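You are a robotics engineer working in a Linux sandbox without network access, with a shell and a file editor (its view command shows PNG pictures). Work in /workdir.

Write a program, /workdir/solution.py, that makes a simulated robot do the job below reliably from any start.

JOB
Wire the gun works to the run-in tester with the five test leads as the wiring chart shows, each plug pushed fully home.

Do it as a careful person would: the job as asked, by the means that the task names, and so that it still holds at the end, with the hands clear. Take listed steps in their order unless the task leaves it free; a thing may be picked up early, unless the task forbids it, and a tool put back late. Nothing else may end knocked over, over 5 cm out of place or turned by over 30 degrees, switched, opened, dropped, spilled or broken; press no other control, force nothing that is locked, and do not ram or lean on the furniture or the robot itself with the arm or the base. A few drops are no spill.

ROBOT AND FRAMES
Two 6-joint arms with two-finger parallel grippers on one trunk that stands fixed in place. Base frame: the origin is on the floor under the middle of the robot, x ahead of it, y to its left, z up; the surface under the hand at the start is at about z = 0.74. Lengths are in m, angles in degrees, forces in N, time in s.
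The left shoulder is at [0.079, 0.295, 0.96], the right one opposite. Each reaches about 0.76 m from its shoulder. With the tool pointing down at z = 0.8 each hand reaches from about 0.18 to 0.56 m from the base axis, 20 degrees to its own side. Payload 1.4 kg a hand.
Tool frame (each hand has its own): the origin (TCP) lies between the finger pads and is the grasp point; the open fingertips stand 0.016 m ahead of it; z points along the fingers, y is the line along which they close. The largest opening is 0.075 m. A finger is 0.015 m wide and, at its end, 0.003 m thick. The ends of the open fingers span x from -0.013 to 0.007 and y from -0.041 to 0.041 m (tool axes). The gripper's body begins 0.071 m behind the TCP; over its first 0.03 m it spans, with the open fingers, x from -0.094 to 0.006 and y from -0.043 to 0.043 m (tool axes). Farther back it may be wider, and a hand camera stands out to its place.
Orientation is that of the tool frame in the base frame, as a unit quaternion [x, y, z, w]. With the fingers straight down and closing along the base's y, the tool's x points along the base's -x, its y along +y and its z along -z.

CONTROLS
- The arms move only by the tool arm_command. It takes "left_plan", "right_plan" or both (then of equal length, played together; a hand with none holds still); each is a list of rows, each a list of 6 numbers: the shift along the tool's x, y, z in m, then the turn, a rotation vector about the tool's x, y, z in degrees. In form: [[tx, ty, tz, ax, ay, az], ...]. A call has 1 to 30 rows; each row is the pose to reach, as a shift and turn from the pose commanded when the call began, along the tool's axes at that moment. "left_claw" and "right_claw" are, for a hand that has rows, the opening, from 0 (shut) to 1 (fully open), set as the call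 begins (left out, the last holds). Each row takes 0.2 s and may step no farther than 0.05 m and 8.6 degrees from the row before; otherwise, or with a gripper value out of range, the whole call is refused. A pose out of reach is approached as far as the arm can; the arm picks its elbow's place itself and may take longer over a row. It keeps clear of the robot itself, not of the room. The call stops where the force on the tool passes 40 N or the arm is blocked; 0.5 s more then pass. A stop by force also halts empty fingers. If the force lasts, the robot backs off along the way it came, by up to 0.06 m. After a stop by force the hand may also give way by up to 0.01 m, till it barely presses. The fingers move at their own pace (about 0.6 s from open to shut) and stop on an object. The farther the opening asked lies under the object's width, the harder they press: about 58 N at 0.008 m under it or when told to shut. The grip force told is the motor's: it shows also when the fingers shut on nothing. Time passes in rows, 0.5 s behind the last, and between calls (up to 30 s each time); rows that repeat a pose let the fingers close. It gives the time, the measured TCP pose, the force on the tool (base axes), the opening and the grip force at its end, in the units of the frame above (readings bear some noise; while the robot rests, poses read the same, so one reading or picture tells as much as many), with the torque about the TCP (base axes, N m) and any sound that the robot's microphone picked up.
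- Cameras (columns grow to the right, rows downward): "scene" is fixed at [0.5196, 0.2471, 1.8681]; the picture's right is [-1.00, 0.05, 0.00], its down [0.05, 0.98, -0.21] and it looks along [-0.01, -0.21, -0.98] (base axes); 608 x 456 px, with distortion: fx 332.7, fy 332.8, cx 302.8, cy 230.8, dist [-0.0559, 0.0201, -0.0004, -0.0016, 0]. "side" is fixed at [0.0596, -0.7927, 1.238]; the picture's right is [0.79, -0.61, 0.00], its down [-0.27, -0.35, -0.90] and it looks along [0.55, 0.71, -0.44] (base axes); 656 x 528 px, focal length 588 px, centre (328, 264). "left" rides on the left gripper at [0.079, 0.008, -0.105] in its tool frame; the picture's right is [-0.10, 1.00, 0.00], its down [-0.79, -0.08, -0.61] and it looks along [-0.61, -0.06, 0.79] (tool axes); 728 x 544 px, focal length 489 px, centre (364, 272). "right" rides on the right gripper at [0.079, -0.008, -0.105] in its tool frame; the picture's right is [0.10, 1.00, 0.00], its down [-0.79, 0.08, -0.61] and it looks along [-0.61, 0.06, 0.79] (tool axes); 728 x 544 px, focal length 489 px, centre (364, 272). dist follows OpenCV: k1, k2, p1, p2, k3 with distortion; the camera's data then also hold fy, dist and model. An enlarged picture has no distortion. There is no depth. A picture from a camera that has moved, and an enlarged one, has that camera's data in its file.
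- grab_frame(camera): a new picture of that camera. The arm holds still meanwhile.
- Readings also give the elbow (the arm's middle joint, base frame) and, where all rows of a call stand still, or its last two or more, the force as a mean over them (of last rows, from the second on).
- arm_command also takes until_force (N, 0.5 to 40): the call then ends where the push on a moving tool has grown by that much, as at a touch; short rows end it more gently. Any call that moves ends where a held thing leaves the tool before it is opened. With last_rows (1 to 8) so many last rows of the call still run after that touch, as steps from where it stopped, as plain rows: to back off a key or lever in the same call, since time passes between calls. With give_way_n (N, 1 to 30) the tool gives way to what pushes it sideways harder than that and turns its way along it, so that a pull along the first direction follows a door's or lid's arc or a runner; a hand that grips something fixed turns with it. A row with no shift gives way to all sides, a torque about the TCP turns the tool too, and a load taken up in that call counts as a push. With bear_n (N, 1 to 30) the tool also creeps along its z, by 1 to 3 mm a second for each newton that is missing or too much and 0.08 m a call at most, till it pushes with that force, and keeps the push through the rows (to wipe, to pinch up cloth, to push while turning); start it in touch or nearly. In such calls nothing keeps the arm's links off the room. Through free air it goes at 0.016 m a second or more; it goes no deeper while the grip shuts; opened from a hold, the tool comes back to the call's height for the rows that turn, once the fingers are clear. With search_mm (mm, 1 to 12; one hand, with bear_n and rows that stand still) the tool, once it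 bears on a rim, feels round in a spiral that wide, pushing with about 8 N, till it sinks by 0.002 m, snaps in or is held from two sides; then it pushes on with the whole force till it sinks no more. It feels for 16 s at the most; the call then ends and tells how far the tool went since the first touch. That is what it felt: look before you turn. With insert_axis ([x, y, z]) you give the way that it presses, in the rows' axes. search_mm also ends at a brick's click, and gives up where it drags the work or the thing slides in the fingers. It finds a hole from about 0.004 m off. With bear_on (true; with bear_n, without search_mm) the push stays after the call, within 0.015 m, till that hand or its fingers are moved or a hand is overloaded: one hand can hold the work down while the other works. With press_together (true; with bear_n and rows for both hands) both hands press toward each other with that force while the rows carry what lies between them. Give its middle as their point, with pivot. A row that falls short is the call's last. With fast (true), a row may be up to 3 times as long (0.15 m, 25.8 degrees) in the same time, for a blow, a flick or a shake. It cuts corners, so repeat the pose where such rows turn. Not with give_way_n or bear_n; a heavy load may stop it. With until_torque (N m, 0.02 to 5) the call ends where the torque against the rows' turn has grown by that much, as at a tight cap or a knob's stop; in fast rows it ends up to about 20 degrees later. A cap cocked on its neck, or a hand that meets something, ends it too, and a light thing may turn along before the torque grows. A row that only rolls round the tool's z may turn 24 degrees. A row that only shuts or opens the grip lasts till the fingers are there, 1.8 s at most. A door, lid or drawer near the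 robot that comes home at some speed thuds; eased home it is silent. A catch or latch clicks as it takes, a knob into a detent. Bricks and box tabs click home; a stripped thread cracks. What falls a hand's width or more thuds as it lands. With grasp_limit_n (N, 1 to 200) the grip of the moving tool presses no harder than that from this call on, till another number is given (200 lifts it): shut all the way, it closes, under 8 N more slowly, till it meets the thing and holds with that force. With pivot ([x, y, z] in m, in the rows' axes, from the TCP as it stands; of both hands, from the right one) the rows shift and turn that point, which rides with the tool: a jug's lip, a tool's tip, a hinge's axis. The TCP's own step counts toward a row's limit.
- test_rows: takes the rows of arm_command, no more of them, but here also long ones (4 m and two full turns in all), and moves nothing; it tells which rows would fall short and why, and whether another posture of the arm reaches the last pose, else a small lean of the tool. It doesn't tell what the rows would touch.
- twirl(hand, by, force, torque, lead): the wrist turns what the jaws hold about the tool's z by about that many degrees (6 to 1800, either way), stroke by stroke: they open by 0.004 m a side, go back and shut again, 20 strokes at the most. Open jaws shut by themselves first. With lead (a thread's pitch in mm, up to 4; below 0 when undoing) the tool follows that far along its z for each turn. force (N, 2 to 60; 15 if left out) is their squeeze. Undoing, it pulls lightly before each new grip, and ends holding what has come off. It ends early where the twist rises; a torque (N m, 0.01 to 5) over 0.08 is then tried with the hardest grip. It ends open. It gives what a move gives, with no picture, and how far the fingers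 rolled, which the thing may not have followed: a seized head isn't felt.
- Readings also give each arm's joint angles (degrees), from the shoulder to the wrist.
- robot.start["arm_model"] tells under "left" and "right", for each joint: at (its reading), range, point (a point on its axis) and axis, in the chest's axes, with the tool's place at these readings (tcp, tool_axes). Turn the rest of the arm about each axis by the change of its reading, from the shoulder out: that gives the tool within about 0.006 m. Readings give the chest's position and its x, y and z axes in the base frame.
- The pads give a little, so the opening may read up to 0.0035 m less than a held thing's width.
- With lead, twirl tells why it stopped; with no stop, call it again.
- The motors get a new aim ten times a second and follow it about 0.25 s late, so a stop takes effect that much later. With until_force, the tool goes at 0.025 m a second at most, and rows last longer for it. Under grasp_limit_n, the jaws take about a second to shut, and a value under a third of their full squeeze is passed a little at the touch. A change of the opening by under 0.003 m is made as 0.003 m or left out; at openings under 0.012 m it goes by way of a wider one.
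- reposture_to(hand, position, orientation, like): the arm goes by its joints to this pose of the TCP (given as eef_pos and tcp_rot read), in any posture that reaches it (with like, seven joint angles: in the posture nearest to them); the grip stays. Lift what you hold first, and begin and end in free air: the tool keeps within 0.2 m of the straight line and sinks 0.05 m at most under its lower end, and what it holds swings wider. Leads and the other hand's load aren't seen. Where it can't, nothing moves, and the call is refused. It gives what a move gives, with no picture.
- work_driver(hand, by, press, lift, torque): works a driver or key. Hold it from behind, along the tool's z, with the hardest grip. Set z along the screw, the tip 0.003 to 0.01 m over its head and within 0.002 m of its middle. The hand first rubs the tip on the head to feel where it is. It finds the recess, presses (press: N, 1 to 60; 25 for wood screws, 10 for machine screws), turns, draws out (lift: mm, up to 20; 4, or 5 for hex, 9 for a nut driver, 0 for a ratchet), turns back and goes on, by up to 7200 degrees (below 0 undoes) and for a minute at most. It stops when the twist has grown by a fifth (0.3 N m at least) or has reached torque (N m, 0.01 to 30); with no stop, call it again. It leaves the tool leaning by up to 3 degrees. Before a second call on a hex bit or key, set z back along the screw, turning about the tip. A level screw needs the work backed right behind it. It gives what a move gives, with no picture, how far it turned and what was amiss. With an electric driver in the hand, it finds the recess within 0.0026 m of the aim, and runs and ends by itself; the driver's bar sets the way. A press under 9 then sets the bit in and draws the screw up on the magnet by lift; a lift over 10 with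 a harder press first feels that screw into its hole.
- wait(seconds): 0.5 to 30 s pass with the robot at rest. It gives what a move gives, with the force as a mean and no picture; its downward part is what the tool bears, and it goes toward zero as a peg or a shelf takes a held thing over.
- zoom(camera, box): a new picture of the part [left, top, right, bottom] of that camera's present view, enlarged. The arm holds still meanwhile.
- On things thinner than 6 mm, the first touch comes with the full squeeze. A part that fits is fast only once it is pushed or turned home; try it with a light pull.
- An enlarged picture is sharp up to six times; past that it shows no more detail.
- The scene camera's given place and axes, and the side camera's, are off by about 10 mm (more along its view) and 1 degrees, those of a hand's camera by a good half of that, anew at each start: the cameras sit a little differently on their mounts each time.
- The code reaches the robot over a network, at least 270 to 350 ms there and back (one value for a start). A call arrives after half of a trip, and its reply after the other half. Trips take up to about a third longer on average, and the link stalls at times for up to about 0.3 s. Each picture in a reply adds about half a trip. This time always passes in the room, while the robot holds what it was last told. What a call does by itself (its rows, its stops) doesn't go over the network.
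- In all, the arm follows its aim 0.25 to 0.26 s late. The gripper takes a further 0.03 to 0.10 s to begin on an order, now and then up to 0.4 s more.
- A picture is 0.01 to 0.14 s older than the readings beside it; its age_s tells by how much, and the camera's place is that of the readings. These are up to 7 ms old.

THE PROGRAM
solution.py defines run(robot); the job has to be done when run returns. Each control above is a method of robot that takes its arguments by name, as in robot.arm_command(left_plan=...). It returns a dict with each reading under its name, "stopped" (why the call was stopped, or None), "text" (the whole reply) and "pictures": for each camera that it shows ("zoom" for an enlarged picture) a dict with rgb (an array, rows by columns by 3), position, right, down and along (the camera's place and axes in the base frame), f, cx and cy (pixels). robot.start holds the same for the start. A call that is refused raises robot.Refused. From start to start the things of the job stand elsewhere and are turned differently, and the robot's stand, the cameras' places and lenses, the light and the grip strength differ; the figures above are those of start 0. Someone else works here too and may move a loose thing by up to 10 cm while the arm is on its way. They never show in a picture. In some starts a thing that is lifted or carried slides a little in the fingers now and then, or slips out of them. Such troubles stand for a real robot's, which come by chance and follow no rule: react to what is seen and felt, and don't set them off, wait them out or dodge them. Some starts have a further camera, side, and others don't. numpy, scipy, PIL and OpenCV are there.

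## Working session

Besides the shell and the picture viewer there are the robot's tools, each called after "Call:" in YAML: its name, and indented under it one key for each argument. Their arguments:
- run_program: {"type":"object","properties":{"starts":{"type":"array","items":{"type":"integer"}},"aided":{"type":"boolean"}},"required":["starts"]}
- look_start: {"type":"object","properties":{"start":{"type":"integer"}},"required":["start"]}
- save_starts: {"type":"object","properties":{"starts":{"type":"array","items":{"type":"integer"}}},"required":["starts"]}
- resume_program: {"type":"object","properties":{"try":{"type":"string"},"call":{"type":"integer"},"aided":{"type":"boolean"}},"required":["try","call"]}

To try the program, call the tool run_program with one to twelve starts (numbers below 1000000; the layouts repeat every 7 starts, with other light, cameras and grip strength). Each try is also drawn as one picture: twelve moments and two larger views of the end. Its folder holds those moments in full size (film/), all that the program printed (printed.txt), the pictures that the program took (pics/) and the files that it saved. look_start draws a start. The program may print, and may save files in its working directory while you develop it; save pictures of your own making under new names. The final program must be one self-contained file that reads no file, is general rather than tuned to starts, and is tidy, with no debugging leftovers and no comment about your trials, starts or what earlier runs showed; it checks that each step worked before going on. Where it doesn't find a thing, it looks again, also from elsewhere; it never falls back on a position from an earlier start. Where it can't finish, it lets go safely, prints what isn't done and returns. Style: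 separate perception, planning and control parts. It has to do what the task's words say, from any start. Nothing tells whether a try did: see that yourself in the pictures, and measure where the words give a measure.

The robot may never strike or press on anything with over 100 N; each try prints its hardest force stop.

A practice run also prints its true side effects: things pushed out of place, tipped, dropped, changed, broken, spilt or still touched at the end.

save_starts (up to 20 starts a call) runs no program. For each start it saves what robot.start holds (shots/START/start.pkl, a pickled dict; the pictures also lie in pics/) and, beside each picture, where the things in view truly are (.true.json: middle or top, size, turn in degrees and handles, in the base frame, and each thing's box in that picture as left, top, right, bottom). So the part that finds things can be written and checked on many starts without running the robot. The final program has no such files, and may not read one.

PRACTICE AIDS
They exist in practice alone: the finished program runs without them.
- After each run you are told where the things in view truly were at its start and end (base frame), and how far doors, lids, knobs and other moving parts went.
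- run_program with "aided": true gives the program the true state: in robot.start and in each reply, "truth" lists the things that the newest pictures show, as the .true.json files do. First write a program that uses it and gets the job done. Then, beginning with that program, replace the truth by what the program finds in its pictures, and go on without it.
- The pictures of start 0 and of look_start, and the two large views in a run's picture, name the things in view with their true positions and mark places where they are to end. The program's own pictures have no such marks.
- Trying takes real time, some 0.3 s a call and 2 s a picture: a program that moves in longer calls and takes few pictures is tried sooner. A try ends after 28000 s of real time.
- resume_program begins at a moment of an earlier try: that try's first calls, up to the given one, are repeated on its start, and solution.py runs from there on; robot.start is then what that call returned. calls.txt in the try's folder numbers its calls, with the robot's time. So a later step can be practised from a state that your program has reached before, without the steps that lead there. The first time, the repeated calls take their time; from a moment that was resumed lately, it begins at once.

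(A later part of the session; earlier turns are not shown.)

```bash
cd /workdir && cat src/e_bench.py src/g_plan.py src/i_survey.py
```

```text
# =============================================================================
# Perception: the bench and what is on it
# =============================================================================

CELL = 0.002
PLACES = np.stack(np.meshgrid(np.arange(0.14, 0.8, CELL), np.arange(-0.72, 0.72, CELL), indexing="ij"), -1)
UNSEEN, BARE, OTHER = -3, -2, -1        # a cell holds one of these, or the number of a lead
PANEL_BOXES = {"tester": [((0.0, -0.119, -SOCKET_HEIGHT), (0.100, 0.119, 0.035))],
               "gun works": [((0.0, -0.119, -SOCKET_HEIGHT), (0.030, 0.119, 0.035)),
                             ((0.03, -0.119, -SOCKET_HEIGHT), (0.120, 0.119, 0.050))]}
CHART_BOX = ((0.15, -0.27, -SOCKET_HEIGHT), (0.36, 0.27, 0.31))         # from between the panels
ROBOT_BOX = ((-0.3, -0.36, 0.0), (0.132, 0.36, 1.0))
SEATED_PLUG_BOX = ((-0.05, -0.008, -0.008), (0.0, 0.008, 0.008))


class Bench:
    """The fixtures, the plugs that are home, and what the latest views show of the loose leads."""

    def __init__(self, panels, wiring):
        self.panels, self.wiring = panels, wiring
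        self.height = np.mean([panel[2, 3] for panel in panels.values()]) - SOCKET_HEIGHT
        self.seated = set()
        self.top = np.zeros(PLACES.shape[:2], np.uint8)
        self.forget()

    def forget(self):
        """Drops the views, once a lead may have moved."""
        self.cells = np.full(PLACES.shape[:2], UNSEEN)
        self.views, self.found, self.scanned = [], {}, set()

    def socket(self, colour, kind):
        return self.panels[kind] @ pose(SOCKET_OFFSETS[self.wiring[colour][kind]] * Y)

    def open_ends(self, colour):
        return [kind for kind in self.panels if (colour, kind) not in self.seated]

    def anchors(self, colour):
        """Where the lead comes out of its seated plugs, on the map."""
        return [apply(self.socket(*end), -0.05 * X)[:2] for end in self.seated if end[0] == colour]

    def obstacles(self):
        """Boxes, as (frame, low, high), round all that stands fast on the bench."""
        between = pose(np.mean([panel[:3, 3] for panel in self.panels.values()], axis=0),
                       self.panels["tester"][:3, :3])
        return ([(panel, *box) for kind, panel in self.panels.items() for box in PANEL_BOXES[kind]]
                + [(self.socket(*end), *SEATED_PLUG_BOX) for end in self.seated] + [(between, *CHART_BOX)])

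    def clearance(self, points):
        """How far points lie from the fixtures and from the robot's body."""
        return np.min([box_distance(points, *box) for box in [*self.obstacles(), (np.eye(4), *ROBOT_BOX)]], axis=0)

    def places(self, rise):
        return np.dstack([PLACES, np.full(PLACES.shape[:2], self.height + rise)])

    def screen(self, view):
        """Hides the fixtures in a view, so that their paint is not taken for a lead."""
        for frame, low, high in self.obstacles():
            view.hide(lattice(box_corners(np.subtract(low, 0.002), np.add(high, 0.002)), (8, 8, 8)), frame)
        return view

    def absorb(self, view):
        """Enters a view in the map."""
        self.views.append(self.screen(view))
        _, saturation, value = view.hsv.transpose(2, 0, 1)
        shown = np.where((saturation < 0.2) & (value > 0.17), BARE, OTHER)
        for number, colour in enumerate(LEAD_COLOURS):
            shown[lead_mask(view, colour)] = number
        shown[view.hidden > 0] = UNSEEN
        places = self.places(0.002)
        pixels = np.float32(np.clip(view.project(places) - 0.5, -10, 10000))
        cells = cv2.remap(np.int16(shown), pixels[..., 0], pixels[..., 1], cv2.INTER_NEAREST,
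                          borderMode=cv2.BORDER_CONSTANT, borderValue=UNSEEN)
        seen = (cells != UNSEEN) & (unit(view.camera[:3, 3] - places)[..., 2] > 0.5)
        self.cells[seen] = cells[seen]

    def outline_top(self):
        """Widens the bench top's outline to take in all large bare patches of the map."""
        plain = cv2.morphologyEx(np.uint8(self.cells == BARE), cv2.MORPH_OPEN, np.ones((15, 15)))
        _, parts, stats, _ = cv2.connectedComponentsWithStats(plain)
        wide = (parts > 0) & (stats[parts, cv2.CC_STAT_AREA] * CELL ** 2 > 0.008)
        wide &= cv2.blur(np.float32(wide), (121, 1), borderType=cv2.BORDER_CONSTANT) > 0.45
        if wide.any():
            cv2.fillConvexPoly(self.top, cv2.convexHull(cv2.findNonZero(wide | self.top)), 1)

    @staticmethod
    def at(chart, points):
        """A map's values at points."""
        index = np.rint((np.asarray(points)[..., :2] - PLACES[0, 0]) / CELL).astype(int)
        return chart[tuple(np.moveaxis(np.clip(index, 0, np.array(chart.shape) - 1), -1, 0))]

    def room_to_edge(self):
        return CELL * cv2.distanceTransform(np.pad(self.top, 1), cv2.DIST_L2, 5)[1:-1, 1:-1]

    def lead(self, colour):
        """The cells that a lead lies on."""
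        return (self.cells == list(LEAD_COLOURS).index(colour)) & (self.room_to_edge() > 0.015)

    def leads(self, besides=None):
        return np.any([self.lead(colour) for colour in LEAD_COLOURS if colour != besides], axis=0)

    def room_to_leads(self, besides=None):
        """Each cell's distance from the leads and from what is unknown."""
        taken = cv2.medianBlur(np.uint8(self.cells == UNSEEN), 5) | self.leads(besides) | (self.top == 0)
        return CELL * cv2.distanceTransform(np.uint8(taken == 0), cv2.DIST_L2, 5)

    def loose_plugs(self, colour, least_match=0.55):
        """The lead's plugs that the views show lying on the bench, as (match, pose), best first."""
        for number, view in enumerate(self.views):
            if (number, colour) not in self.found:
                self.found[number, colour] = find_plugs(view, colour, self.places(PLUG_RADIUS))
        plugs = [fit for number in range(len(self.views)) for fit in self.found[number, colour]
                 if self.at(self.top, apply(fit[1], PLUG_MIDDLE))]
        return distinct_plugs(plugs, least_match)[:len(self.open_ends(colour))]

    def crowding(self, colour, plug):
        """The share of the fingers' room beside a plug that other leads take up."""
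        beside = lattice(box_corners((-0.03, -0.017, 0), (-0.004, 0.017, 0)), (14, 18, 1))
        return self.at(self.leads(colour), apply(plug, beside)).mean()

    def way_along(self, colour, start):
        """For each cell of a lead, the least length of lead that can lie between it and a point."""
        own = self.lead(colour)
        straight = np.linalg.norm(PLACES - start, axis=-1)
        band = cv2.dilate(np.uint8(own), np.ones((7, 7)))
        reached = np.uint8(own & (straight < straight[own].min() + CELL))
        way = np.zeros(own.shape)
        for step in range(round(LEAD_LENGTH / CELL)):
            kernel = cv2.getStructuringElement(cv2.MORPH_CROSS if step % 2 else cv2.MORPH_RECT, (3, 3))
            grown = cv2.dilate(reached, kernel) & band
            way[grown > reached] = straight[own].min() + step * CELL
            reached = grown
        return np.maximum(way, straight)

    def way_from(self, colour, plug):
        """For each cell, the length of lead from a loose plug, as far as its strand can be followed."""
        near = cv2.GaussianBlur(np.float32(self.lead(colour)), (0, 0), 1.0)
        place, heading = apply(plug, -0.04 * X)[:2], yaw_of(-plug[:, 0])
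        way = np.full(near.shape, np.inf)
        for length in np.arange(0.045, LEAD_LENGTH / 2, 0.005):
            bends = np.arange(-30, 31, 5)
            ways = np.array([yawed(heading + bend)[:2, 0] for bend in bends])
            cover = self.at(near, place + np.arange(0.002, 0.024, 0.002)[:, None, None] * ways).mean(0)
            best = np.argmax(cover - 0.002 * np.abs(bends))
            if cover[best] < 0.08:
                break
            place, heading = place + 0.005 * ways[best], heading + bends[best]
            way[np.isinf(way) & (np.linalg.norm(PLACES - place, axis=-1) < 0.006)] = length
        return way

    def free_stretches(self, colour, plug):
        """Places where the fingers can pinch a lead, as poses like a plug's.

        Each comes with the length of lead from there to the loose end, the shortest first.
        """
        own = self.lead(colour)
        if own.sum() < 30:
            return []
        beyond = np.full(own.shape, LEAD_LENGTH / 2)
        free = own & (self.room_to_leads(colour) > 0.014)
        for anchor in self.anchors(colour):
            beyond = np.maximum(LEAD_LENGTH - 0.05 - self.way_along(colour, anchor), 0.05)
        for anchor in chain(*map(self.anchors, self.wiring)):
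            free &= np.linalg.norm(PLACES - anchor, axis=-1) > 0.065
        if plug is not None:
            beyond = np.minimum(beyond, self.way_from(colour, plug))
        free &= beyond < 0.36
        stretches = []
        for point, length in sorted(zip(PLACES[free], beyond[free]), key=lambda place: place[1]):
            stretch = lead_stretch(PLACES[own], point, self.height)
            if stretch is not None and all(np.linalg.norm(stretch[:3, 3] - other[:3, 3]) > 0.015
                                           for other, _ in stretches):
                stretches.append((stretch, length))
        return stretches

# =============================================================================
# Planning
# A plug goes into its socket held from behind. One that lies the wrong way for
# that is first taken from its pin's end and dragged round.
# =============================================================================

GRASP_OPENING = 0.028
HOVER = 0.055
HARDEST_PUSH = 25.0
HAND_POINTS = np.concatenate(gripper_parts(GRASP_OPENING))
DRAG_RISE = 0.025
DRAG_RUN_IN = 0.14
TRAIL = 0.12                # the way over which a dragged lead swings in behind its plug
LEAD_REACH = 0.40           # how far from a seated end the other one may be taken


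class Grip:
    """A way to hold a lying plug; `tool` is the tool's pose in the plug's frame."""

    def __init__(self, reverse, tilt):
        self.reverse, self.tilt = reverse, tilt
        sine, cosine = np.sin(np.radians(tilt)), np.cos(np.radians(tilt))
        behind = 0.015 + (-0.008 if reverse else 0.022) * sine
        above = 0.015 * cosine + 0.006 * sine - PLUG_RADIUS + 0.002
        self.swing = 115.0 - 0.58 * tilt        # how far the hand can face away from its arm's bearing
        self.tool = pose([-behind, 0, above], tool_rotation(180 * reverse, tilt))


PLUGGING_GRIP = Grip(False, 33)
DRAGGING_GRIPS = [Grip(reverse, tilt) for tilt in (3, 12, 22, -8, 33) for reverse in (True, False)]


def can_take(bench, arm, plug, grip, margin=0.008):
    """Whether the hand can come down on a plug without touching the fixtures."""
    tools = [shifted(level(plug) @ grip.tool, rise * Z) for rise in (0.0, HOVER / 2, HOVER)]
    return (all(arm.kinematics.reaches(tool, 600 * margin) for tool in tools[::2])
            and bench.clearance(np.concatenate([apply(tool, HAND_POINTS) for tool in tools])).min() > margin)


def plugging_pose(arm, socket):
    """The plug's pose in a socket, rolled as suits the arm best, and the joints' room there."""
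    def room(plug):
        joints = arm.kinematics.solve(plug @ PLUGGING_GRIP.tool)
        if joints is None:
            return -90.0
        jacobian = arm.kinematics.jacobian(joints, inverse(PLUGGING_GRIP.tool)[:3, 3])
        aim = joints + np.degrees(jacobian[:3].T @ plug[:3, 0] * HARDEST_PUSH / JOINT_STIFFNESS)
        return min(arm.kinematics.room(joints), arm.kinematics.room(aim) + 5.0)

    rolls = sorted(range(-40, 41, 5), key=abs)
    plugs = [rolled(socket, roll) for roll in rolls]
    rooms = [room(plug) for plug in plugs]
    best = int(np.argmax(np.minimum(rooms, 15.0) - 0.1 * np.abs(rolls)))
    return plugs[best], rooms[best]


def able_arms(arms, socket):
    """The arms that can push a plug into a socket, the one with more room first."""
    rooms = {arm: plugging_pose(arm, socket)[1] for arm in arms}
    return [arm for arm in sorted(arms, key=rooms.get, reverse=True) if rooms[arm] > 4.0]


def plan_plugging(bench, colour, plugs, takers):
    """An arm and a plug that it can take from behind as it lies, or None."""
    for plug in sorted(plugs, key=lambda plug: bench.crowding(colour, plug)):
        for arm in takers:
            if bench.crowding(colour, plug) < 0.03 and can_take(bench, arm, plug, PLUGGING_GRIP):
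                return arm, plug
    return None


def trailing(heading, way):
    """The heading that a plug has once it has been dragged along a straight way."""
    off = np.radians(wrap(heading - yaw_of(way.T)))
    left = 2 * np.arctan(np.tan(off / 2) * np.exp(-np.linalg.norm(way, axis=-1) / TRAIL))
    return heading + np.degrees(left - off)


def drag_poses(arm, grip, plug, corners):
    """The held plug's poses along a path, turned after its lead as far as the wrist allows.

    The last pose is turned on toward the arm's bearing, as the plug will spring back a little.
    """
    place, heading = plug[:2, 3], yaw_of(plug[:, 0])
    facing = 180 * grip.reverse
    heading = facing + arm.kinematics.bearing(place) + wrap(heading - facing - arm.kinematics.bearing(place))
    poses = []
    for number, corner in enumerate(corners, 1):
        count = int(np.linalg.norm(corner - place) / 0.07) + 1
        way = (corner - place) / count
        for steps_left in reversed(range(count)):
            place, heading = place + way, trailing(heading, way)
            bearing = arm.kinematics.bearing(place)
            if number == len(corners) and not steps_left:
                heading += np.clip(wrap(bearing - heading), -25, 25)
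            held = np.clip(heading, facing + bearing - grip.swing, facing + bearing + grip.swing)
            poses.append(pose([*place, plug[2, 3] + DRAG_RISE], yawed(held)))
    return poses


def rate_drags(bench, colour, plug, socket, taker):
    """Two-legged paths that leave a plug where that arm can take it from behind, best first."""
    x, y, angle = (values.ravel() for values in np.meshgrid(
        np.arange(0.27, 0.56, 0.02), np.arange(-0.56, 0.57, 0.02), np.radians(np.arange(0, 360, 15))))
    ends = np.c_[x, y]
    turns = ends - DRAG_RUN_IN * np.c_[np.cos(angle), np.sin(angle)]
    headings = trailing(trailing(yaw_of(plug[:, 0]), turns - plug[:2, 3]), ends - turns)
    margin = PLUGGING_GRIP.swing - np.abs(wrap(headings - taker.kinematics.bearing(ends)))
    axes = np.c_[np.cos(np.radians(headings)), np.sin(np.radians(headings))]
    to_leads, to_edge = bench.room_to_leads(), bench.room_to_edge()
    room = np.min([bench.at(to_leads, ends + along * axes) for along in (0.01, -0.015, -0.04)], axis=0)
    good = (margin > 15) & (bench.at(to_edge, ends) > 0.06) & (bench.at(to_edge, turns) > 0.02)
    good &= (room > 0.012) & (np.linalg.norm(ends - taker.kinematics.points[0, :2], axis=1) < 0.52)
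    to_fixtures = bench.clearance(bench.places(0.035))
    for along, aside in product((0.03, -0.03, -0.09, -0.14), (-0.047, 0.047)):
        good &= bench.at(to_fixtures, ends + along * axes + aside * axes[:, ::-1] * [-1, 1]) > 0.015
    for anchor in bench.anchors(colour):
        good &= np.linalg.norm(np.stack([ends, turns]) - anchor, axis=-1).max(0) < LEAD_REACH
    crossed = bench.at(to_leads, np.linspace(plug[:2, 3], ends, 20)[3:]) < 0.015
    cost = (np.linalg.norm(turns - plug[:2, 3], axis=1) + 0.7 * np.linalg.norm(ends - socket[:2, 3], axis=1)
            - 0.005 * np.minimum(margin, 45) - 5.0 * np.minimum(room, 0.045) + 0.4 * crossed.mean(0)
            + 0.001 * np.abs(wrap(headings - np.degrees(angle))))
    return [(cost[i], turns[i], ends[i], headings[i]) for i in np.flatnonzero(good)[np.argsort(cost[good])]]


def possible_holds(bench, arms, plug):
    return [(arm, grip) for arm in arms
            for grip in [grip for grip in DRAGGING_GRIPS if can_take(bench, arm, plug, grip)][:2]]


def drag_along(bench, holds, plug, corners):
    """The drag along these corners as (arm, plug, grip, poses), if one of the holds can make it."""
    for arm, grip in holds:
        poses = drag_poses(arm, grip, plug, corners)
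        points = np.concatenate([apply(held @ grip.tool, HAND_POINTS) for held in poses])
        if (bench.clearance(points).min() > 0.012 and can_take(bench, arm, shifted(poses[-1], -DRAG_RISE * Z), grip, 0.005)
                and all(arm.kinematics.reaches(held @ grip.tool, 3.0) for held in poses)):
            return arm, plug, grip, poses
    return None


def plan_drag(bench, colour, plugs, socket, arms, takers):
    """The best drag that leaves one of the plugs ready for one of the takers, or None."""
    plans = []
    for plug in plugs:
        holds = possible_holds(bench, arms, plug)
        for taker in takers if holds else []:
            for cost, corner, end, heading in rate_drags(bench, colour, plug, socket, taker)[:300]:
                serves = all(can_take(bench, taker, pose([*end, plug[2, 3]], yawed(heading + off)),
                                      PLUGGING_GRIP) for off in (-8, 8))
                plan = drag_along(bench, holds, plug, (corner, end)) if serves else None
                if plan is not None:
                    plans.append((cost + 2.0 * bench.crowding(colour, plug), plan))
                    break
    return min(plans, key=lambda rated: rated[0])[1] if plans else None


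def plan_pull(bench, colour, plug, stretches, arms):
    """A drag by the lead itself, which draws an awkward or hidden plug into the open; or None."""
    x, y = np.meshgrid(np.arange(0.26, 0.56, 0.02), np.arange(-0.56, 0.57, 0.02))
    ends = np.c_[x.ravel(), y.ravel()]
    ends = ends[bench.at(bench.room_to_edge(), ends) > 0.04]
    to_leads = bench.room_to_leads(colour)
    for stretch, beyond in stretches[:40]:
        holds = possible_holds(bench, arms, stretch)
        stuck = (stretch if plug is None else plug)[:2, 3]
        drawn = np.linalg.norm(ends - stuck, axis=1) - (0.0 if plug is None else beyond)
        landing = np.c_[ends + beyond * unit(stuck - ends), np.full(len(ends), stretch[2, 3])]
        worth = (np.minimum(drawn, 0.1) + np.minimum(bench.clearance(landing), 0.1)
                 + 2.0 * np.minimum(bench.at(to_leads, landing), 0.04)
                 - 0.1 * np.linalg.norm(ends - stretch[:2, 3], axis=1))
        worth[drawn < 0.04] = -np.inf
        for anchor in bench.anchors(colour):
            worth[np.linalg.norm(ends - anchor, axis=1) > LEAD_REACH + 0.04 - beyond] = -np.inf
        for i in np.argsort(-worth)[:100] if holds else []:
            plan = drag_along(bench, holds, stretch, [ends[i]]) if worth[i] > -np.inf else None
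            if plan is not None:
                return plan
    return None


def first_end(bench, colour):
    """The panel to plug into next: while both are open, the one nearer to the lead."""
    middle = PLACES[bench.lead(colour)].mean(0) if bench.lead(colour).any() else np.zeros(2)
    return min(bench.open_ends(colour), key=lambda kind: np.linalg.norm(bench.socket(colour, kind)[:2, 3] - middle))


def choose_lead(bench, colours):
    """Of these leads, the one whose plugs lie nearest the way of all the others."""
    front = np.mean([panel[:3, 3] for panel in bench.panels.values()], axis=0) - 0.3 * X

    def rank(colour):
        plugs = [plug for _, plug in bench.loose_plugs(colour)]
        missing = len(bench.open_ends(colour)) - len(plugs)
        return missing + sum(np.linalg.norm(plug[:3, 3] - front) + bench.crowding(colour, plug)
                             for plug in plugs) / max(len(plugs), 1)

    return min(colours, key=rank)

# =============================================================================
# Control: getting to know the bench
# =============================================================================

OWN_PANEL = {"left": "tester", "right": "gun works"}
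OWN_VIEWS = ((0, 25, 0, 0.22), (0, 5, 0, 0.25), (50, 20, 0, 0.26), (50, 35, -20, 0.26), (0, 38, -20, 0.25),
             (-30, 30, 25, 0.27), (-65, 35, 0, 0.30), (-55, 15, 0, 0.27))
ACROSS_VIEWS = ((-45, 25, -5, 0.29), (-25, 30, -15, 0.26), (0, 30, -35, 0.25), (15, 10, -30, 0.27))


class Unfinished(Exception):
    """A step that cannot be carried through."""


def park(arm):
    arm.travel(pose([0.27, arm.side * 0.46, 0.95], tool_rotation(0)))


def discover_panel(arm, kind):
    for x, y in ((0.40, 0.13), (0.33, 0.13), (0.40, 0.0), (0.40, 0.26), (0.40, -0.1), (0.30, 0.0)):
        arm.move(pose([x, arm.side * y, 0.93], tool_rotation(0, 25)), opening=FULL_OPENING)
        shot = arm.shoot()
        arm.balance = colour_balance(shot.picture["rgb"])
        panel = locate_panel(arm.view(shot), kind)
        if panel is not None:
            return level(panel)
    raise Unfinished(f"the {kind} was not found")


def tour_panels(arm, panels):
    """Pictures of both panels from many postures, with the panels as the camera saw them."""
    shots, sightings = [], []
    for kind in sorted(panels, key=lambda kind: kind != OWN_PANEL[arm.hand]):
        for heading, tilt, lean, distance in OWN_VIEWS if kind == OWN_PANEL[arm.hand] else ACROSS_VIEWS:
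            rotation = panels[kind][:3, :3] @ tool_rotation(arm.side * heading, tilt, arm.side * lean)
            target = arm.viewpoint(panels[kind][:3, 3], rotation, distance, row=130)
            if arm.path([target], 0.22):
                arm.move(target)
                shots.append((arm.shoot(), kind))
    arm.balance = np.median([colour_balance(shot.picture["rgb"]) for shot, _ in shots], axis=0)
    for shot, kind in shots:
        view = arm.view(shot)
        panel = sight_panel(view, kind, panels[kind])
        if panel is not None:
            sightings.append((shot, kind, inverse(view.camera) @ panel))
    fingers = np.percentile([shot.picture["rgb"] for shot, _ in shots], 85, axis=0)
    fingertips = find_fingertips(View(dict(shots[0][0].picture, rgb=fingers), np.eye(4), 1.0))
    if len(sightings) < 5 or fingertips is None:
        raise Unfinished(f"the {arm.hand} camera could not be set against the panels")
    return sightings, (shots[0][0], fingertips)


def survey(arms):
    """Finds both panels and learns from them how each arm's readings are off."""
    panels, sightings, fingertips = {}, [], []
    park(arms["left"])
    for hand in ("right", "left"):
        panels[OWN_PANEL[hand]] = discover_panel(arms[hand], OWN_PANEL[hand])
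        if hand == "right":
            park(arms[hand])
    for hand in HANDS:
        seen, tips = tour_panels(arms[hand], panels)
        sightings += seen
        fingertips.append(tips)
        park(arms[hand])
    calibrate({hand: arm.model for hand, arm in arms.items()}, panels, sightings, fingertips)
    return panels


SCAN_POSES = ((0.26, 0.42, 0.94, 0, -10, 0.075), (0.37, 0.48, 0.97, 0, 0, 0.0),     # x, y, z, heading,
              (0.45, 0.40, 0.96, 0, 8, 0.075), (0.38, 0.16, 0.97, 0, 0, 0.0),       # tilt, opening
              (0.28, 0.10, 0.94, 0, -10, 0.075))
SEARCH_POSES = ((0.40, 0.03, 0.89, -15, 12, 0.075), (0.41, 0.19, 0.89, 15, 12, 0.075),
                (0.50, 0.30, 0.92, -40, 0, 0.075), (0.33, 0.30, 0.90, -60, -10, 0.075))


def scan(arm, bench, poses):
    """Looks over the arm's half of the bench from these poses."""
    for x, y, z, heading, tilt, opening in poses:
        target = pose([x, arm.side * y, z], tool_rotation(arm.side * heading, tilt))
        if arm.kinematics.reaches(target):
            arm.travel(target, opening=opening)
            bench.absorb(arm.look())
    if poses is SCAN_POSES:
        bench.outline_top()
    bench.scanned.add((arm.hand, poses))
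```

```bash
cd /workdir && cat src/b_panels.py src/c_plugs.py src/d_calib.py
```

```text
# =============================================================================
# Perception: pictures
# =============================================================================


class View:
    """A colour-balanced picture with the pose of its camera."""

    def __init__(self, picture, camera, balance):
        self.rgb = picture["rgb"].astype(np.float32) * np.float32(balance)
        self.focal = picture["f"]
        self.centre = np.array([picture["cx"], picture["cy"]])
        self.camera = camera
        self.hidden = np.zeros(self.rgb.shape[:2], np.uint8)

    @cached_property
    def hsv(self):
        return cv2.cvtColor(cv2.GaussianBlur(self.rgb, (0, 0), 0.8) / 255, cv2.COLOR_RGB2HSV)

    @cached_property
    def tones(self):
        """The picture smoothed, on a scale that gives dark and bright edges a like weight."""
        return cv2.GaussianBlur(np.sqrt(self.rgb), (0, 0), max(0.7, self.focal / 1300))

    def hide(self, points, frame):
        """Marks the part of the picture that a convex body covers."""
        ahead = apply(inverse(self.camera) @ frame, points)[:, 2] > 0.015
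        if ahead.sum() > 2:
            paint_hull(self.hidden, self.project(points[ahead], frame))

    def scale(self, point):
        """Pixels per metre at a point."""
        return self.focal / np.linalg.norm(point - self.camera[:3, 3])

    def project(self, points, frame=np.eye(4)):
        """Pixels of points that are given in a frame."""
        local = apply(inverse(self.camera) @ frame, points)
        return self.centre + self.focal * local[..., :2] / np.maximum(local[..., 2:], 1e-3)

    def ray(self, pixels):
        flat = (np.asarray(pixels, float) - self.centre) / self.focal
        return np.concatenate([flat, np.ones_like(flat[..., :1])], -1) @ self.camera[:3, :3].T

    def on_level(self, pixels, height):
        """Where the pixels' rays come down to a height; far away where they do not."""
        rays = self.ray(pixels)
        return self.camera[:3, 3] + rays * (height - self.camera[2, 3]) / np.minimum(rays[..., 2:], -1e-3)


def sample(image, pixels):
    """Interpolated values at a grid of pixels, NaN outside the picture."""
    where = np.clip(pixels - 0.5, -10, 10000).astype(np.float32)
    return cv2.remap(image, where[..., 0], where[..., 1], cv2.INTER_LINEAR,
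                     borderMode=cv2.BORDER_CONSTANT, borderValue=(np.nan,) * 3)


def paint_hull(image, pixels):
    corners = np.rint((np.clip(pixels, -30000, 30000) - 0.5) * 16).astype(np.int32)
    cv2.fillConvexPoly(image, cv2.convexHull(corners), 1, shift=4)


def colour_balance(rgb):
    """Channel gains that make the bench top grey."""
    pixels = rgb[::4, ::4].reshape(-1, 3).astype(float)
    pixels = pixels[(pixels.min(1) > 60) & (pixels.max(1) < 235)]
    pixels = pixels[np.ptp(pixels, axis=1) < 0.25 * pixels.max(1)]
    return 1.0 / np.median(pixels / pixels.mean(1, keepdims=True), axis=0)


def strongest_rise(profiles, steps):
    """Where each profile rises most steeply, favouring its middle; NaN where it does not."""
    slope = ndimage.gaussian_filter1d(np.nan_to_num(np.gradient(profiles, axis=1)), 1.0, axis=1,
                                      mode="nearest")
    before, here, after = slope[:, :-2], slope[:, 1:-1], slope[:, 2:]
    peaks = np.where((here > before) & (here >= after), here, 0.0)
    best = np.argmax(peaks * np.exp(-0.5 * (steps[1:-1] / steps[-1]) ** 2), axis=1)
    before, here, after, peak = (a[np.arange(len(best)), best] for a in (before, here, after, peaks))
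    fraction = 0.5 * (before - after) / np.minimum(before - 2 * here + after, -1e-9)
    return np.where(peak > 0, steps[best + 1] + fraction * (steps[1] - steps[0]), np.nan)


def find_fingertips(view):
    """Pixels of the two open fingers' far corners, the picture's left one first."""
    grey = cv2.GaussianBlur(view.rgb.max(2), (0, 0), 0.8)
    bench = np.median(grey[: len(grey) // 3])
    dark = cv2.morphologyEx((grey < 0.62 * bench).astype(np.uint8), cv2.MORPH_OPEN, np.ones((3, 3)))
    tips = []
    for columns in (slice(0, int(view.centre[0])), slice(int(view.centre[0]), None)):
        _, parts, stats, _ = cv2.connectedComponentsWithStats(dark[:, columns])
        if len(stats) < 2:
            return None
        rows, cols = np.nonzero(parts == 1 + np.argmax(stats[1:, cv2.CC_STAT_AREA]))
        top = rows < rows.min() + 4
        tips.append([cols[top].mean() + columns.start + 0.5, rows.min() + 0.5])
    return np.array(tips)


# =============================================================================
# Perception: the two socket panels
# A panel's frame: origin at its middle socket, x into it, y to the left, z up.
# =============================================================================

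NOMINAL_BENCH_Z = 0.74
SOCKET_PITCH = 0.044
SOCKET_HEIGHT = 0.036
RING_INNER, RING_OUTER = 0.00621, 0.00943
LABEL_HALF_WIDTH, LABEL_HALF_HEIGHT, LABEL_RISE = 0.02009, 0.00563, 0.0199
PANEL_TOP = 0.03418
TOP_LABEL_HALF_WIDTH, TOP_LABEL_FRONT, TOP_LABEL_BACK = 0.02057, 0.00504, 0.02024
SOCKET_OFFSETS = SOCKET_PITCH * np.arange(2, -3, -1)
PAINT_BLUENESS = {"tester": 0.42, "gun works": -0.85}


def panel_edges():
    """Points on the printed edges: place, way to the paint, face normal, and ring or label."""
    edges = []
    for y in SOCKET_OFFSETS:
        for angle in np.arange(16) * np.pi / 8:
            way = np.cos(angle) * Y + np.sin(angle) * Z
            edges += [(y * Y + RING_OUTER * way, way, -X, True),
                      (y * Y + RING_INNER * way, -way, -X, True)]
        top_middle = (TOP_LABEL_FRONT + TOP_LABEL_BACK) / 2 * X + PANEL_TOP * Z
        labels = [(LABEL_RISE * Z, LABEL_HALF_WIDTH, LABEL_HALF_HEIGHT, Z, -X),
                  (top_middle, TOP_LABEL_HALF_WIDTH, (TOP_LABEL_BACK - TOP_LABEL_FRONT) / 2, X, Z)]
        for middle, half_width, half_height, up, normal in labels:
            middle = middle + y * Y
            for side in (-1, 1):
                edges += [(middle + t * half_width * Y + side * half_height * up, side * up, normal, False)
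                          for t in np.linspace(-0.87, 0.87, 9)]
                edges += [(middle + side * half_width * Y + t * half_height * up, side * Y, normal, False)
                          for t in (-0.6, 0.0, 0.6)]
    return [np.array(column) for column in zip(*edges)]


PANEL_EDGES = panel_edges()


def paint_map(view, kind):
    """About 1 where the picture has that panel's paint, 0 where it is grey."""
    rgb = cv2.GaussianBlur(view.rgb, (0, 0), 0.7)
    blueness = (rgb[..., 2] - rgb[..., 0]) / (rgb.mean(2) + 15)
    return np.clip(blueness / PAINT_BLUENESS[kind], -0.2, 1.3)


def search_panel(view, kind, guess, span, sockets_needed):
    """A rough pose from the row of rings, looked for within a span to either side of a guess."""
    y, z = np.meshgrid(np.arange(span + 0.12, -span - 0.12, -0.001), np.arange(0.07, -0.07, -0.001))
    grid = np.stack([0 * y, y, z], -1)
    paint = np.nan_to_num(sample(paint_map(view, kind), view.project(grid, guess)))
    radius = np.hypot(*np.mgrid[-12:13, -12:13]) * 0.001
    printed = ((radius > RING_INNER) & (radius < RING_OUTER)) | (radius < 0.0028)
    painted = ~printed & (radius < 0.0125)
    kernel = (painted / painted.sum() - printed / printed.sum()).astype(np.float32)
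    response = cv2.filter2D(paint, -1, kernel)
    response *= cv2.filter2D(np.float32(paint > 0.4), -1, np.float32(painted / painted.sum())) > 0.8
    near = np.clip(ndimage.maximum_filter(response, 5), 0, 0.35)
    best = (0.0, None)
    for pitch in SOCKET_PITCH * 1000 * np.arange(0.76, 1.3, 0.03):
        for slope in np.arange(-0.18, 0.19, 0.03):
            steps = np.rint(np.outer(np.arange(-2, 3), [pitch * slope, pitch])).astype(int)
            total = sum(np.roll(near, -step, (0, 1)) for step in steps) * (np.abs(y) <= span)
            if total.max() > best[0]:
                best = (total.max(), np.unravel_index(total.argmax(), total.shape) + steps)
    model, seen = [], []
    for offset, (row, column) in zip(SOCKET_OFFSETS, best[1] if best[0] else []):
        window = np.s_[max(row - 4, 0):row + 5, max(column - 4, 0):column + 5]
        if response[window].size and response[window].max() > 0.15:
            model.append(offset * Y)
            seen.append(grid[window].reshape(-1, 3)[response[window].argmax()])
    if len(model) < sockets_needed:
        return None
    pixels = view.project(seen, guess)

    def residuals(change):
        return np.r_[(view.project(model, guess @ small_pose(change)) - pixels).ravel(), change[3:] / 0.04]

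    return guess @ small_pose(least_squares(residuals, np.zeros(6), x_scale=0.01).x)


def fit_panel(view, kind, guess, shift_doubt=0.02, turn_doubt=0.1):
    """The pose that lays rings and labels on the picture, and how many edge points agree."""
    points, ways, normals, on_ring = PANEL_EDGES
    paint = paint_map(view, kind)
    smooth = cv2.GaussianBlur(view.rgb, (0, 0), 0.7)
    brightest, grey = smooth.max(2), smooth.mean(2)
    facing = (unit(apply(inverse(guess), view.camera[:3, 3]) - points) * normals).sum(1) > 0.25
    pixel = 0.5 * view.focal / 490
    doubt = np.repeat([shift_doubt, turn_doubt], 3)
    change = np.zeros(6)
    for reach in (0.003, 0.002, 0.0012, 0.001):
        panel = guess @ small_pose(change)
        steps = np.linspace(-reach, reach, 25)
        lines = view.project(points[:, None] + steps[:, None] * ways[:, None], panel)
        if reach > 0.0015:
            profiles = sample(paint, lines)
        else:
            profiles = np.where(on_ring[:, None], sample(brightest, lines), -sample(grey, lines))
        found = points + np.nan_to_num(rise := strongest_rise(profiles, steps))[:, None] * ways
        sides = view.project(found[:, None] + np.array([[-0.001], [0.0013]]) * ways[:, None], panel)
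        (inside, outside), (light_inside, light_outside) = sample(paint, sides).T, sample(grey, sides).T
        good = facing & np.isfinite(rise) & (outside > 0.35) & (outside - inside > 0.15)
        good &= on_ring | (light_inside > 1.15 * light_outside)
        if good.sum() < 15:
            return guess, 0
        pixels = view.project(found[good], panel)
        along = view.project((found + 0.001 * np.cross(normals, ways))[good], panel) - pixels
        across = unit(along[:, ::-1] * [-1, 1])

        def misses(values):
            seen = view.project(points[good], guess @ small_pose(values))
            return ((seen - pixels) * across).sum(1) / pixel

        change = robust_fit(misses, change, doubt, 3.0 if reach > 0.0015 else 1.0)
    return guess @ small_pose(change), int((np.abs(misses(change)) < 1.5).sum())


def sight_panel(view, kind, guess, span=0.05):
    """The panel's pose where it shows clearly near a guess, else None."""
    rough = search_panel(view, kind, guess, span, 4)
    panel, agreeing = (None, 0) if rough is None else fit_panel(view, kind, rough)
    return panel if agreeing > 230 else None


def locate_panel(view, kind):
    """The panel's pose without a guess, from the foot of a large patch of its paint."""
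    paint = cv2.morphologyEx(np.uint8(paint_map(view, kind) > 0.55), cv2.MORPH_OPEN, np.ones((7, 7)))
    _, parts, stats, _ = cv2.connectedComponentsWithStats(paint)
    for part in 1 + np.argsort(-stats[1:, cv2.CC_STAT_AREA])[:3]:
        ground = view.on_level(np.argwhere(parts == part)[:, ::-1], NOMINAL_BENCH_Z)
        foot = ground[ground[:, 0] < np.percentile(ground[:, 0], 2) + 0.025]
        guess = pose([foot[:, 0].min(), np.median(foot[:, 1]), NOMINAL_BENCH_Z + SOCKET_HEIGHT])
        panel = sight_panel(view, kind, guess, 0.1) if np.linalg.norm(guess[:2, 3]) < 0.9 else None
        if panel is not None:
            return panel
    return None


def robust_fit(misses, values, doubt, tolerance, rounds=4):
    """Gauss-Newton steps that discount outliers and keep each value within its doubt of zero."""
    for _ in range(rounds):
        now = misses(values)
        slopes = np.array([misses(values + 1e-3 * d * e) - now
                           for d, e in zip(doubt, np.eye(len(values)))]).T / 1e-3
        weights = 1.0 / (1.0 + (now / tolerance) ** 2)
        normal = slopes.T @ (weights[:, None] * slopes) + np.eye(len(values))
        values = values - doubt * np.linalg.solve(normal, slopes.T @ (weights * now) + values / doubt)
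    return values


# =============================================================================
# Perception: leads and plugs
# A plug's frame: origin in the middle of the body's front face, x along the pin.
# =============================================================================

LEAD_COLOURS = {            # hue, hue tolerance, least saturation
    "brown": (20.0, 8.0, 0.28),
    "blue": (-136.0, 9.0, 0.40),
    "green": (132.0, 16.0, 0.26),
    "red": (1.5, 8.0, 0.38),
    "yellow": (44.0, 11.0, 0.38),
}
LEAD_LENGTH = 0.53
PLUG_RADIUS = 0.007
PIN_LENGTH = 0.014
BODY_LENGTH = 0.0332
PLUG_MIDDLE = -0.014 * X
OUTLINE_POINTS = 90


def tube(sections, squareness):
    """Vertices of a body along x, from (x, half width) sections."""
    angles = (np.arange(24) + 0.5) * np.pi / 12
    ring = np.c_[0 * angles, np.cos(angles), np.sin(angles)]
    ring /= ((np.abs(ring) ** squareness).sum(1) ** (1 / squareness))[:, None]
    return np.concatenate([x * X + half_width * ring for x, half_width in sections])


PLUG_BODY = tube([(0.0, 0.00613), (-0.0012, 0.00715), (-0.0289, 0.00715), (-BODY_LENGTH, 0.0049)], 3.7)
PLUG_TAIL = tube([(-BODY_LENGTH, 0.0027), (-0.047, 0.0017)], 2.0)


def lead_mask(view, colour):
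    """Where the picture has a lead's colour."""
    centre, tolerance, least = LEAD_COLOURS[colour]
    hue, saturation, value = view.hsv.transpose(2, 0, 1)
    return (np.abs(wrap(hue - centre)) < tolerance) & (saturation > least) & (value > 0.11)


def plug_outline(view, plug):
    """Points of the body on its outline in the picture, with the outward normals there."""
    pixels = view.project(PLUG_BODY, plug)
    corners = cv2.convexHull(pixels.astype(np.float32), returnPoints=False).ravel()
    following = np.roll(corners, -1)
    sides = pixels[following] - pixels[corners]
    ends = np.cumsum(np.linalg.norm(sides, axis=1))
    places = (np.arange(OUTLINE_POINTS) + 0.5) * ends[-1] / OUTLINE_POINTS
    side = np.searchsorted(ends, places)
    left = ((ends[side] - places) / np.linalg.norm(sides[side], axis=1))[:, None]
    points = PLUG_BODY[corners[side]] * left + PLUG_BODY[following[side]] * (1 - left)
    return points, unit(sides[side][:, ::-1] * [1, -1])


def plug_evidence(view, colour):
    """1 where the picture has the lead's colour, 0 where it may be covered, -1 elsewhere."""
    others = np.any([lead_mask(view, other) for other in LEAD_COLOURS if other != colour], axis=0)
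    return np.float32(np.where(others | (view.hidden > 0), 0, np.where(lead_mask(view, colour), 1, -1)))


def plug_match(view, evidence, plug):
    """How well a plug at this pose explains the evidence, 1 at best."""
    body, tail = view.project(PLUG_BODY, plug), view.project(PLUG_TAIL, plug)
    margin = 0.0035 * view.scale(plug[:3, 3])
    both = np.r_[body, tail]
    low = np.maximum(np.floor(both.min(0) - margin), 0).astype(int)
    high = np.maximum(np.ceil(both.max(0) + margin), 0).astype(int)
    patch = evidence[low[1]:high[1], low[0]:high[0]]
    if not patch.size:
        return 0.0
    inside = np.zeros(patch.shape, np.uint8)
    paint_hull(inside, body - low)
    paint_hull(inside, tail - low)
    around = (cv2.distanceTransform(1 - inside, cv2.DIST_L2, 3) < margin) & (inside == 0)
    area = sum(cv2.contourArea(cv2.convexHull(np.float32(part))) for part in (body, tail))
    return (patch[inside > 0].sum() - 0.8 * (patch[around] > 0).sum()) / area


def plug_edges(view, colour, plug, reach):
    """Outline points paired with the edges of the lead's colour found within a reach of them."""
    points, normals = plug_outline(view, plug)
    scale = view.scale(plug[:3, 3])
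    steps = np.linspace(-reach, reach, 41) * scale
    pixels = view.project(points, plug)
    profiles = sample(view.tones, pixels[:, None] + steps[:, None] * normals[:, None])
    slopes = np.linalg.norm(np.nan_to_num(np.gradient(profiles, axis=1)), axis=2)
    rise = strongest_rise(np.cumsum(slopes, axis=1) - slopes / 2, steps)
    found = pixels + np.nan_to_num(rise)[:, None] * normals
    sides = found[:, None] + max(0.0005 * scale, 1.8) * np.array([[-1], [1]]) * normals[:, None]
    inside, outside = np.nan_to_num(sample(view.tones, sides)).transpose(1, 0, 2)
    hue, saturation, _ = cv2.cvtColor(inside[None] ** 2 / 255, cv2.COLOR_RGB2HSV)[0].T
    good = np.isfinite(rise) & (np.linalg.norm(inside - outside, axis=1) > 1.0)
    good &= (np.abs(wrap(hue - LEAD_COLOURS[colour][0])) < LEAD_COLOURS[colour][1] + 6) & (saturation > 0.15)
    good &= sample(np.float32(view.hidden), sides).max(1) < 0.5
    return points[good], found[good], normals[good], max(0.00015 * scale, 0.5)


def fit_plug(views, colour, guess, doubt, reaches=(0.003, 0.0018, 0.001)):
    """The pose that lays the plug's outline on the views, and the share of it that agrees."""
    change = np.zeros(6)
    for reach in reaches:
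        plug = guess @ small_pose(change)
        edges = [plug_edges(view, colour, plug, reach) for view in views]

        def misses(values):
            moved = guess @ small_pose(values)
            return np.concatenate([((view.project(points, moved) - found) * normals).sum(1) / error
                                   for view, (points, found, normals, error) in zip(views, edges)])

        if sum(len(points) for points, *_ in edges) < 8:
            return guess, 0.0
        change = robust_fit(misses, change, np.array(doubt), 1.5)
    return guess @ small_pose(change), (np.abs(misses(change)) < 2.0).sum() / (OUTLINE_POINTS * len(views))


def find_plugs(view, colour, places):
    """The plugs of one lead that lie on a level grid of places in this view, as (match, pose)."""
    evidence = plug_evidence(view, colour)
    top_view = np.nan_to_num(sample(np.maximum(evidence, 0), view.project(places)))
    top_view *= np.linalg.norm(places - view.camera[:3, 3], axis=-1) < 0.55
    blobs = cv2.GaussianBlur(top_view, (0, 0), 2.5) - cv2.GaussianBlur(top_view, (0, 0), 9)
    peaks = np.argwhere((blobs == ndimage.maximum_filter(blobs, 11)) & (blobs > 0.28))
    plugs = []
    for row, column in sorted(peaks, key=lambda peak: -blobs[tuple(peak)])[:5]:
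        def lying(yaw, slide):
            return pose(places[row, column], yawed(yaw)) @ pose(slide * X - PLUG_MIDDLE)

        def match(plug):
            return plug_match(view, evidence, plug)

        axis = max(range(0, 360, 12), key=lambda yaw: match(lying(yaw, 0.0)))
        for yaw in (axis, axis + 180):
            rough = max((lying(yaw, slide) for slide in np.arange(-0.009, 0.01, 0.003)), key=match)
            plug, _ = fit_plug([view], colour, rough, (0.005, 0.005, 0.0001, 0.002, 0.002, 0.2))
            plugs.append((match(plug), plug))
    return plugs


def distinct_plugs(plugs, least_match):
    """The best match at each place, best first."""
    distinct = []
    for match, plug in sorted(plugs, key=lambda fit: -fit[0]):
        middle = apply(plug, PLUG_MIDDLE)
        if match > least_match and all(np.linalg.norm(middle - apply(other, PLUG_MIDDLE)) > 0.014
                                       for _, other in distinct):
            distinct.append((match, plug))
    return distinct


def lead_stretch(points, near, height):
    """Where points of a lead form a single strand near a place, a pose that grips take it by."""
    nearest = points[np.argmin(np.linalg.norm(points - near, axis=1))]
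    strand = points[np.linalg.norm(points - nearest, axis=1) < 0.018]
    if len(strand) < 12 or np.linalg.norm(nearest - near) > 0.02:
        return None
    spreads, axes = np.linalg.eigh(np.cov(strand.T))
    if spreads[0] > 0.0022 ** 2 or spreads[1] < 0.008 ** 2:
        return None
    return pose([*strand.mean(0), height + PLUG_RADIUS - 0.002], yawed(yaw_of(axes[:, 1]))) @ pose(-PLUG_MIDDLE)

# =============================================================================
# Perception: where the hands and their cameras truly are
# =============================================================================

HANDS = ("left", "right")
FULL_OPENING = 0.075
JOINT_STIFFNESS = np.array([80.0, 75.0, 65.0, 10.5, 10.0, 9.0])         # N m per radian
FINGERTIP = np.array([0.0065, 0.0015, 0.014])       # its far corner, with the fingers shut


def reported_camera(picture):
    axes = np.c_[picture["right"], picture["down"], picture["along"]]
    return pose(picture["position"], Rotation.from_matrix(axes).as_matrix())


class HandModel:
    """The difference between an arm's readings and the truth: joint offsets, sag, camera mount."""

    SAG = np.radians([0.035, 0.035, 0.09, 0.5, 0.4, 0.2])       # per N m of load
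    PLAY = np.radians([0.1, 0.0, 0.0, 0.15, 0.12, 0.05])
    DOUBT = np.r_[np.radians([0.4, 0.4, 0.4, 1.2, 1.2, 1.2]),
                  np.radians([0.001, 0.02, 0.04, 0.25, 0.25, 0.2]),
                  0.006, 0.006, 0.008, np.radians([0.6, 0.6, 0.6])]

    def __init__(self, kinematics, nominal_mount):
        self.kinematics = kinematics
        self.nominal_mount = nominal_mount
        self.values = np.zeros(len(self.DOUBT))

    @property
    def mount(self):
        return self.nominal_mount @ small_pose(self.values[12:])

    def correction(self, joints, swing=0.0, effort=0.0):
        """Takes a read pose to the true one, given the first joint's last way and the joints' push."""
        tool, axes, points = self.kinematics.chain(joints)
        weights = [((points[1] + points[2]) / 2, 13, 2), ((points[2] + points[3]) / 2, 10, 3),
                   (points[3], 4, 3), (points[4], 4, 4), (apply(tool, [-0.035, 0, -0.11]), 8, 6)]
        torque = np.zeros(6) - effort
        for centre, newtons, carriers in weights:
            lever = (centre - points)[:carriers]
            torque[:carriers] += newtons * (axes[:carriers, 1] * lever[:, 0] - axes[:carriers, 0] * lever[:, 1])
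        slack = np.r_[np.clip(2 * torque[0] - swing, -1, 1), np.tanh(torque[1:] / 0.1)]
        change = self.values[:6] + (self.SAG + self.values[6:12]) * torque + self.PLAY * slack
        return self.kinematics.chain(joints + np.degrees(change))[0] @ inverse(tool)

    def camera(self, shot):
        """The true pose of the camera for a shot."""
        read = reported_camera(shot.picture)
        return self.correction(shot.joints, shot.swing, shot.effort) @ read @ small_pose(self.values[12:])


class Shot:
    """A hand camera's picture with the arm's state at that time."""

    def __init__(self, arm, picture):
        self.picture, self.hand, self.gap = picture, arm.hand, arm.gap
        self.joints, self.swing, self.effort = arm.joints, arm.swing, arm.effort


def calibrate(models, panels, sightings, fingertips):
    """Adjusts both hand models and both panels' poses to all that the cameras saw of them."""
    kinds, size = list(panels), len(HandModel.DOUBT)
    doubt = np.r_[np.tile(HandModel.DOUBT, 2), np.tile([0.05, 0.05, 0.05, 0.2], len(kinds))]
    upright = {kind: level(panel) for kind, panel in panels.items()}

    def adopt(values):
        for i, hand in enumerate(HANDS):
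            models[hand].values = values[i * size:(i + 1) * size]
        for kind, (x, y, z, yaw) in zip(kinds, values[2 * size:].reshape(-1, 4)):
            panels[kind] = upright[kind] @ small_pose([x, y, z, 0, 0, yaw])

    def misses(values):
        adopt(values)
        result = [pose_error(models[shot.hand].camera(shot) @ seen, panels[kind])
                  / np.repeat([0.0005, np.radians(0.17)], 3) for shot, kind, seen in sightings]
        for shot, pixels in fingertips:
            corners = (FINGERTIP + shot.gap / 2 * Y) * [[1, -1, 1], [1, 1, 1]]
            view = View(dict(shot.picture, rgb=np.zeros(3)), models[shot.hand].mount, 1.0)
            result.append((view.project(corners) - pixels).ravel() / 1.0)
        return np.concatenate(result)

    values = np.r_[models["left"].values, models["right"].values, np.zeros(4 * len(kinds))]
    for tolerance in (30.0, 5.0, 2.0):
        values = robust_fit(misses, values, doubt, tolerance, rounds=2)
    return np.median(np.abs(misses(values)))
```

```bash
cd /workdir && cat seg.sh st.sh && ./seg.sh runs/020_start1 406 | cut -c1-260 | tail -40
```

```text
#!/bin/bash
# seg.sh run call [pattern]: the log of one step
awk -v s="STATE s$2 " 'index($0,s){f=1;next} /^STATE/{f=0} f' runs/$1/log.txt | sed -E 's/ +/ /g;s/\[ /[/g;s/ \]/]/g;s/ g=[0-9.]+//;s/ t=[0-9.]+//;s/, .insert_axis[^}]*//;s/\(right hand\)|\(left hand\)//;s/; the commanded pose is now the measured one//;s/0\.([0-9]{3})[0-9]/.\1/g' | grep -E "${3:-.}" | cut -c1-${W:-180}
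#!/bin/bash
# steps only
for r in "$@"; do echo "== $r"; awk '/^STATE/{c=$5} /^STEP/{sub(/STEP/,c);gsub(/ +/," ");gsub(/\[ /,"[");gsub(/ \]/,"]");sub(/ \[[-0-9, ]*\] t/," t");sub(/ t [0-9.]*$/,"");printf "\n%s",$0} /> entered/{n++;printf " e%s",($3=="["?$4:$3)} /> pressed/{printf " P%d%s",$3,($4=="heard:"?"!":"")} /> gap/{printf " g%s%s",($6=="["?$7:$6),($4<=0.3?"?":"")} /^PRINT/{sub(/PRINT (Trying again, as the)?/,"");printf " <%s>",$0} /^[a-zA-Z.]*(Error|Setback|Unfinished|Refused|Interrupt)/{printf "\n%s",$0} /^END/{printf "\n%s",$0}' runs/$r/log.txt | sed -E 's/ e\[/ e/g;s/ g\[/ g/g;s/(0\.[0-9]{2})[0-9]+/\1/g;s/plug_in/IN/;s/ left/ L/g;s/ right/ R/g;s/True /r/;s/False /f/;s/gun works/gun/g;s/hand was stopped on its way/stopped/g;s/is no longer where it was/gone/g;s/cannot be made out/unseen/g;s/Left for later, as/LATER/g;s/0\.([0-9]{2})/.\1/g'; echo; doneawk: fatal: cannot open file `runs/runs/020_start1/log.txt' for reading: No such file or directory
```

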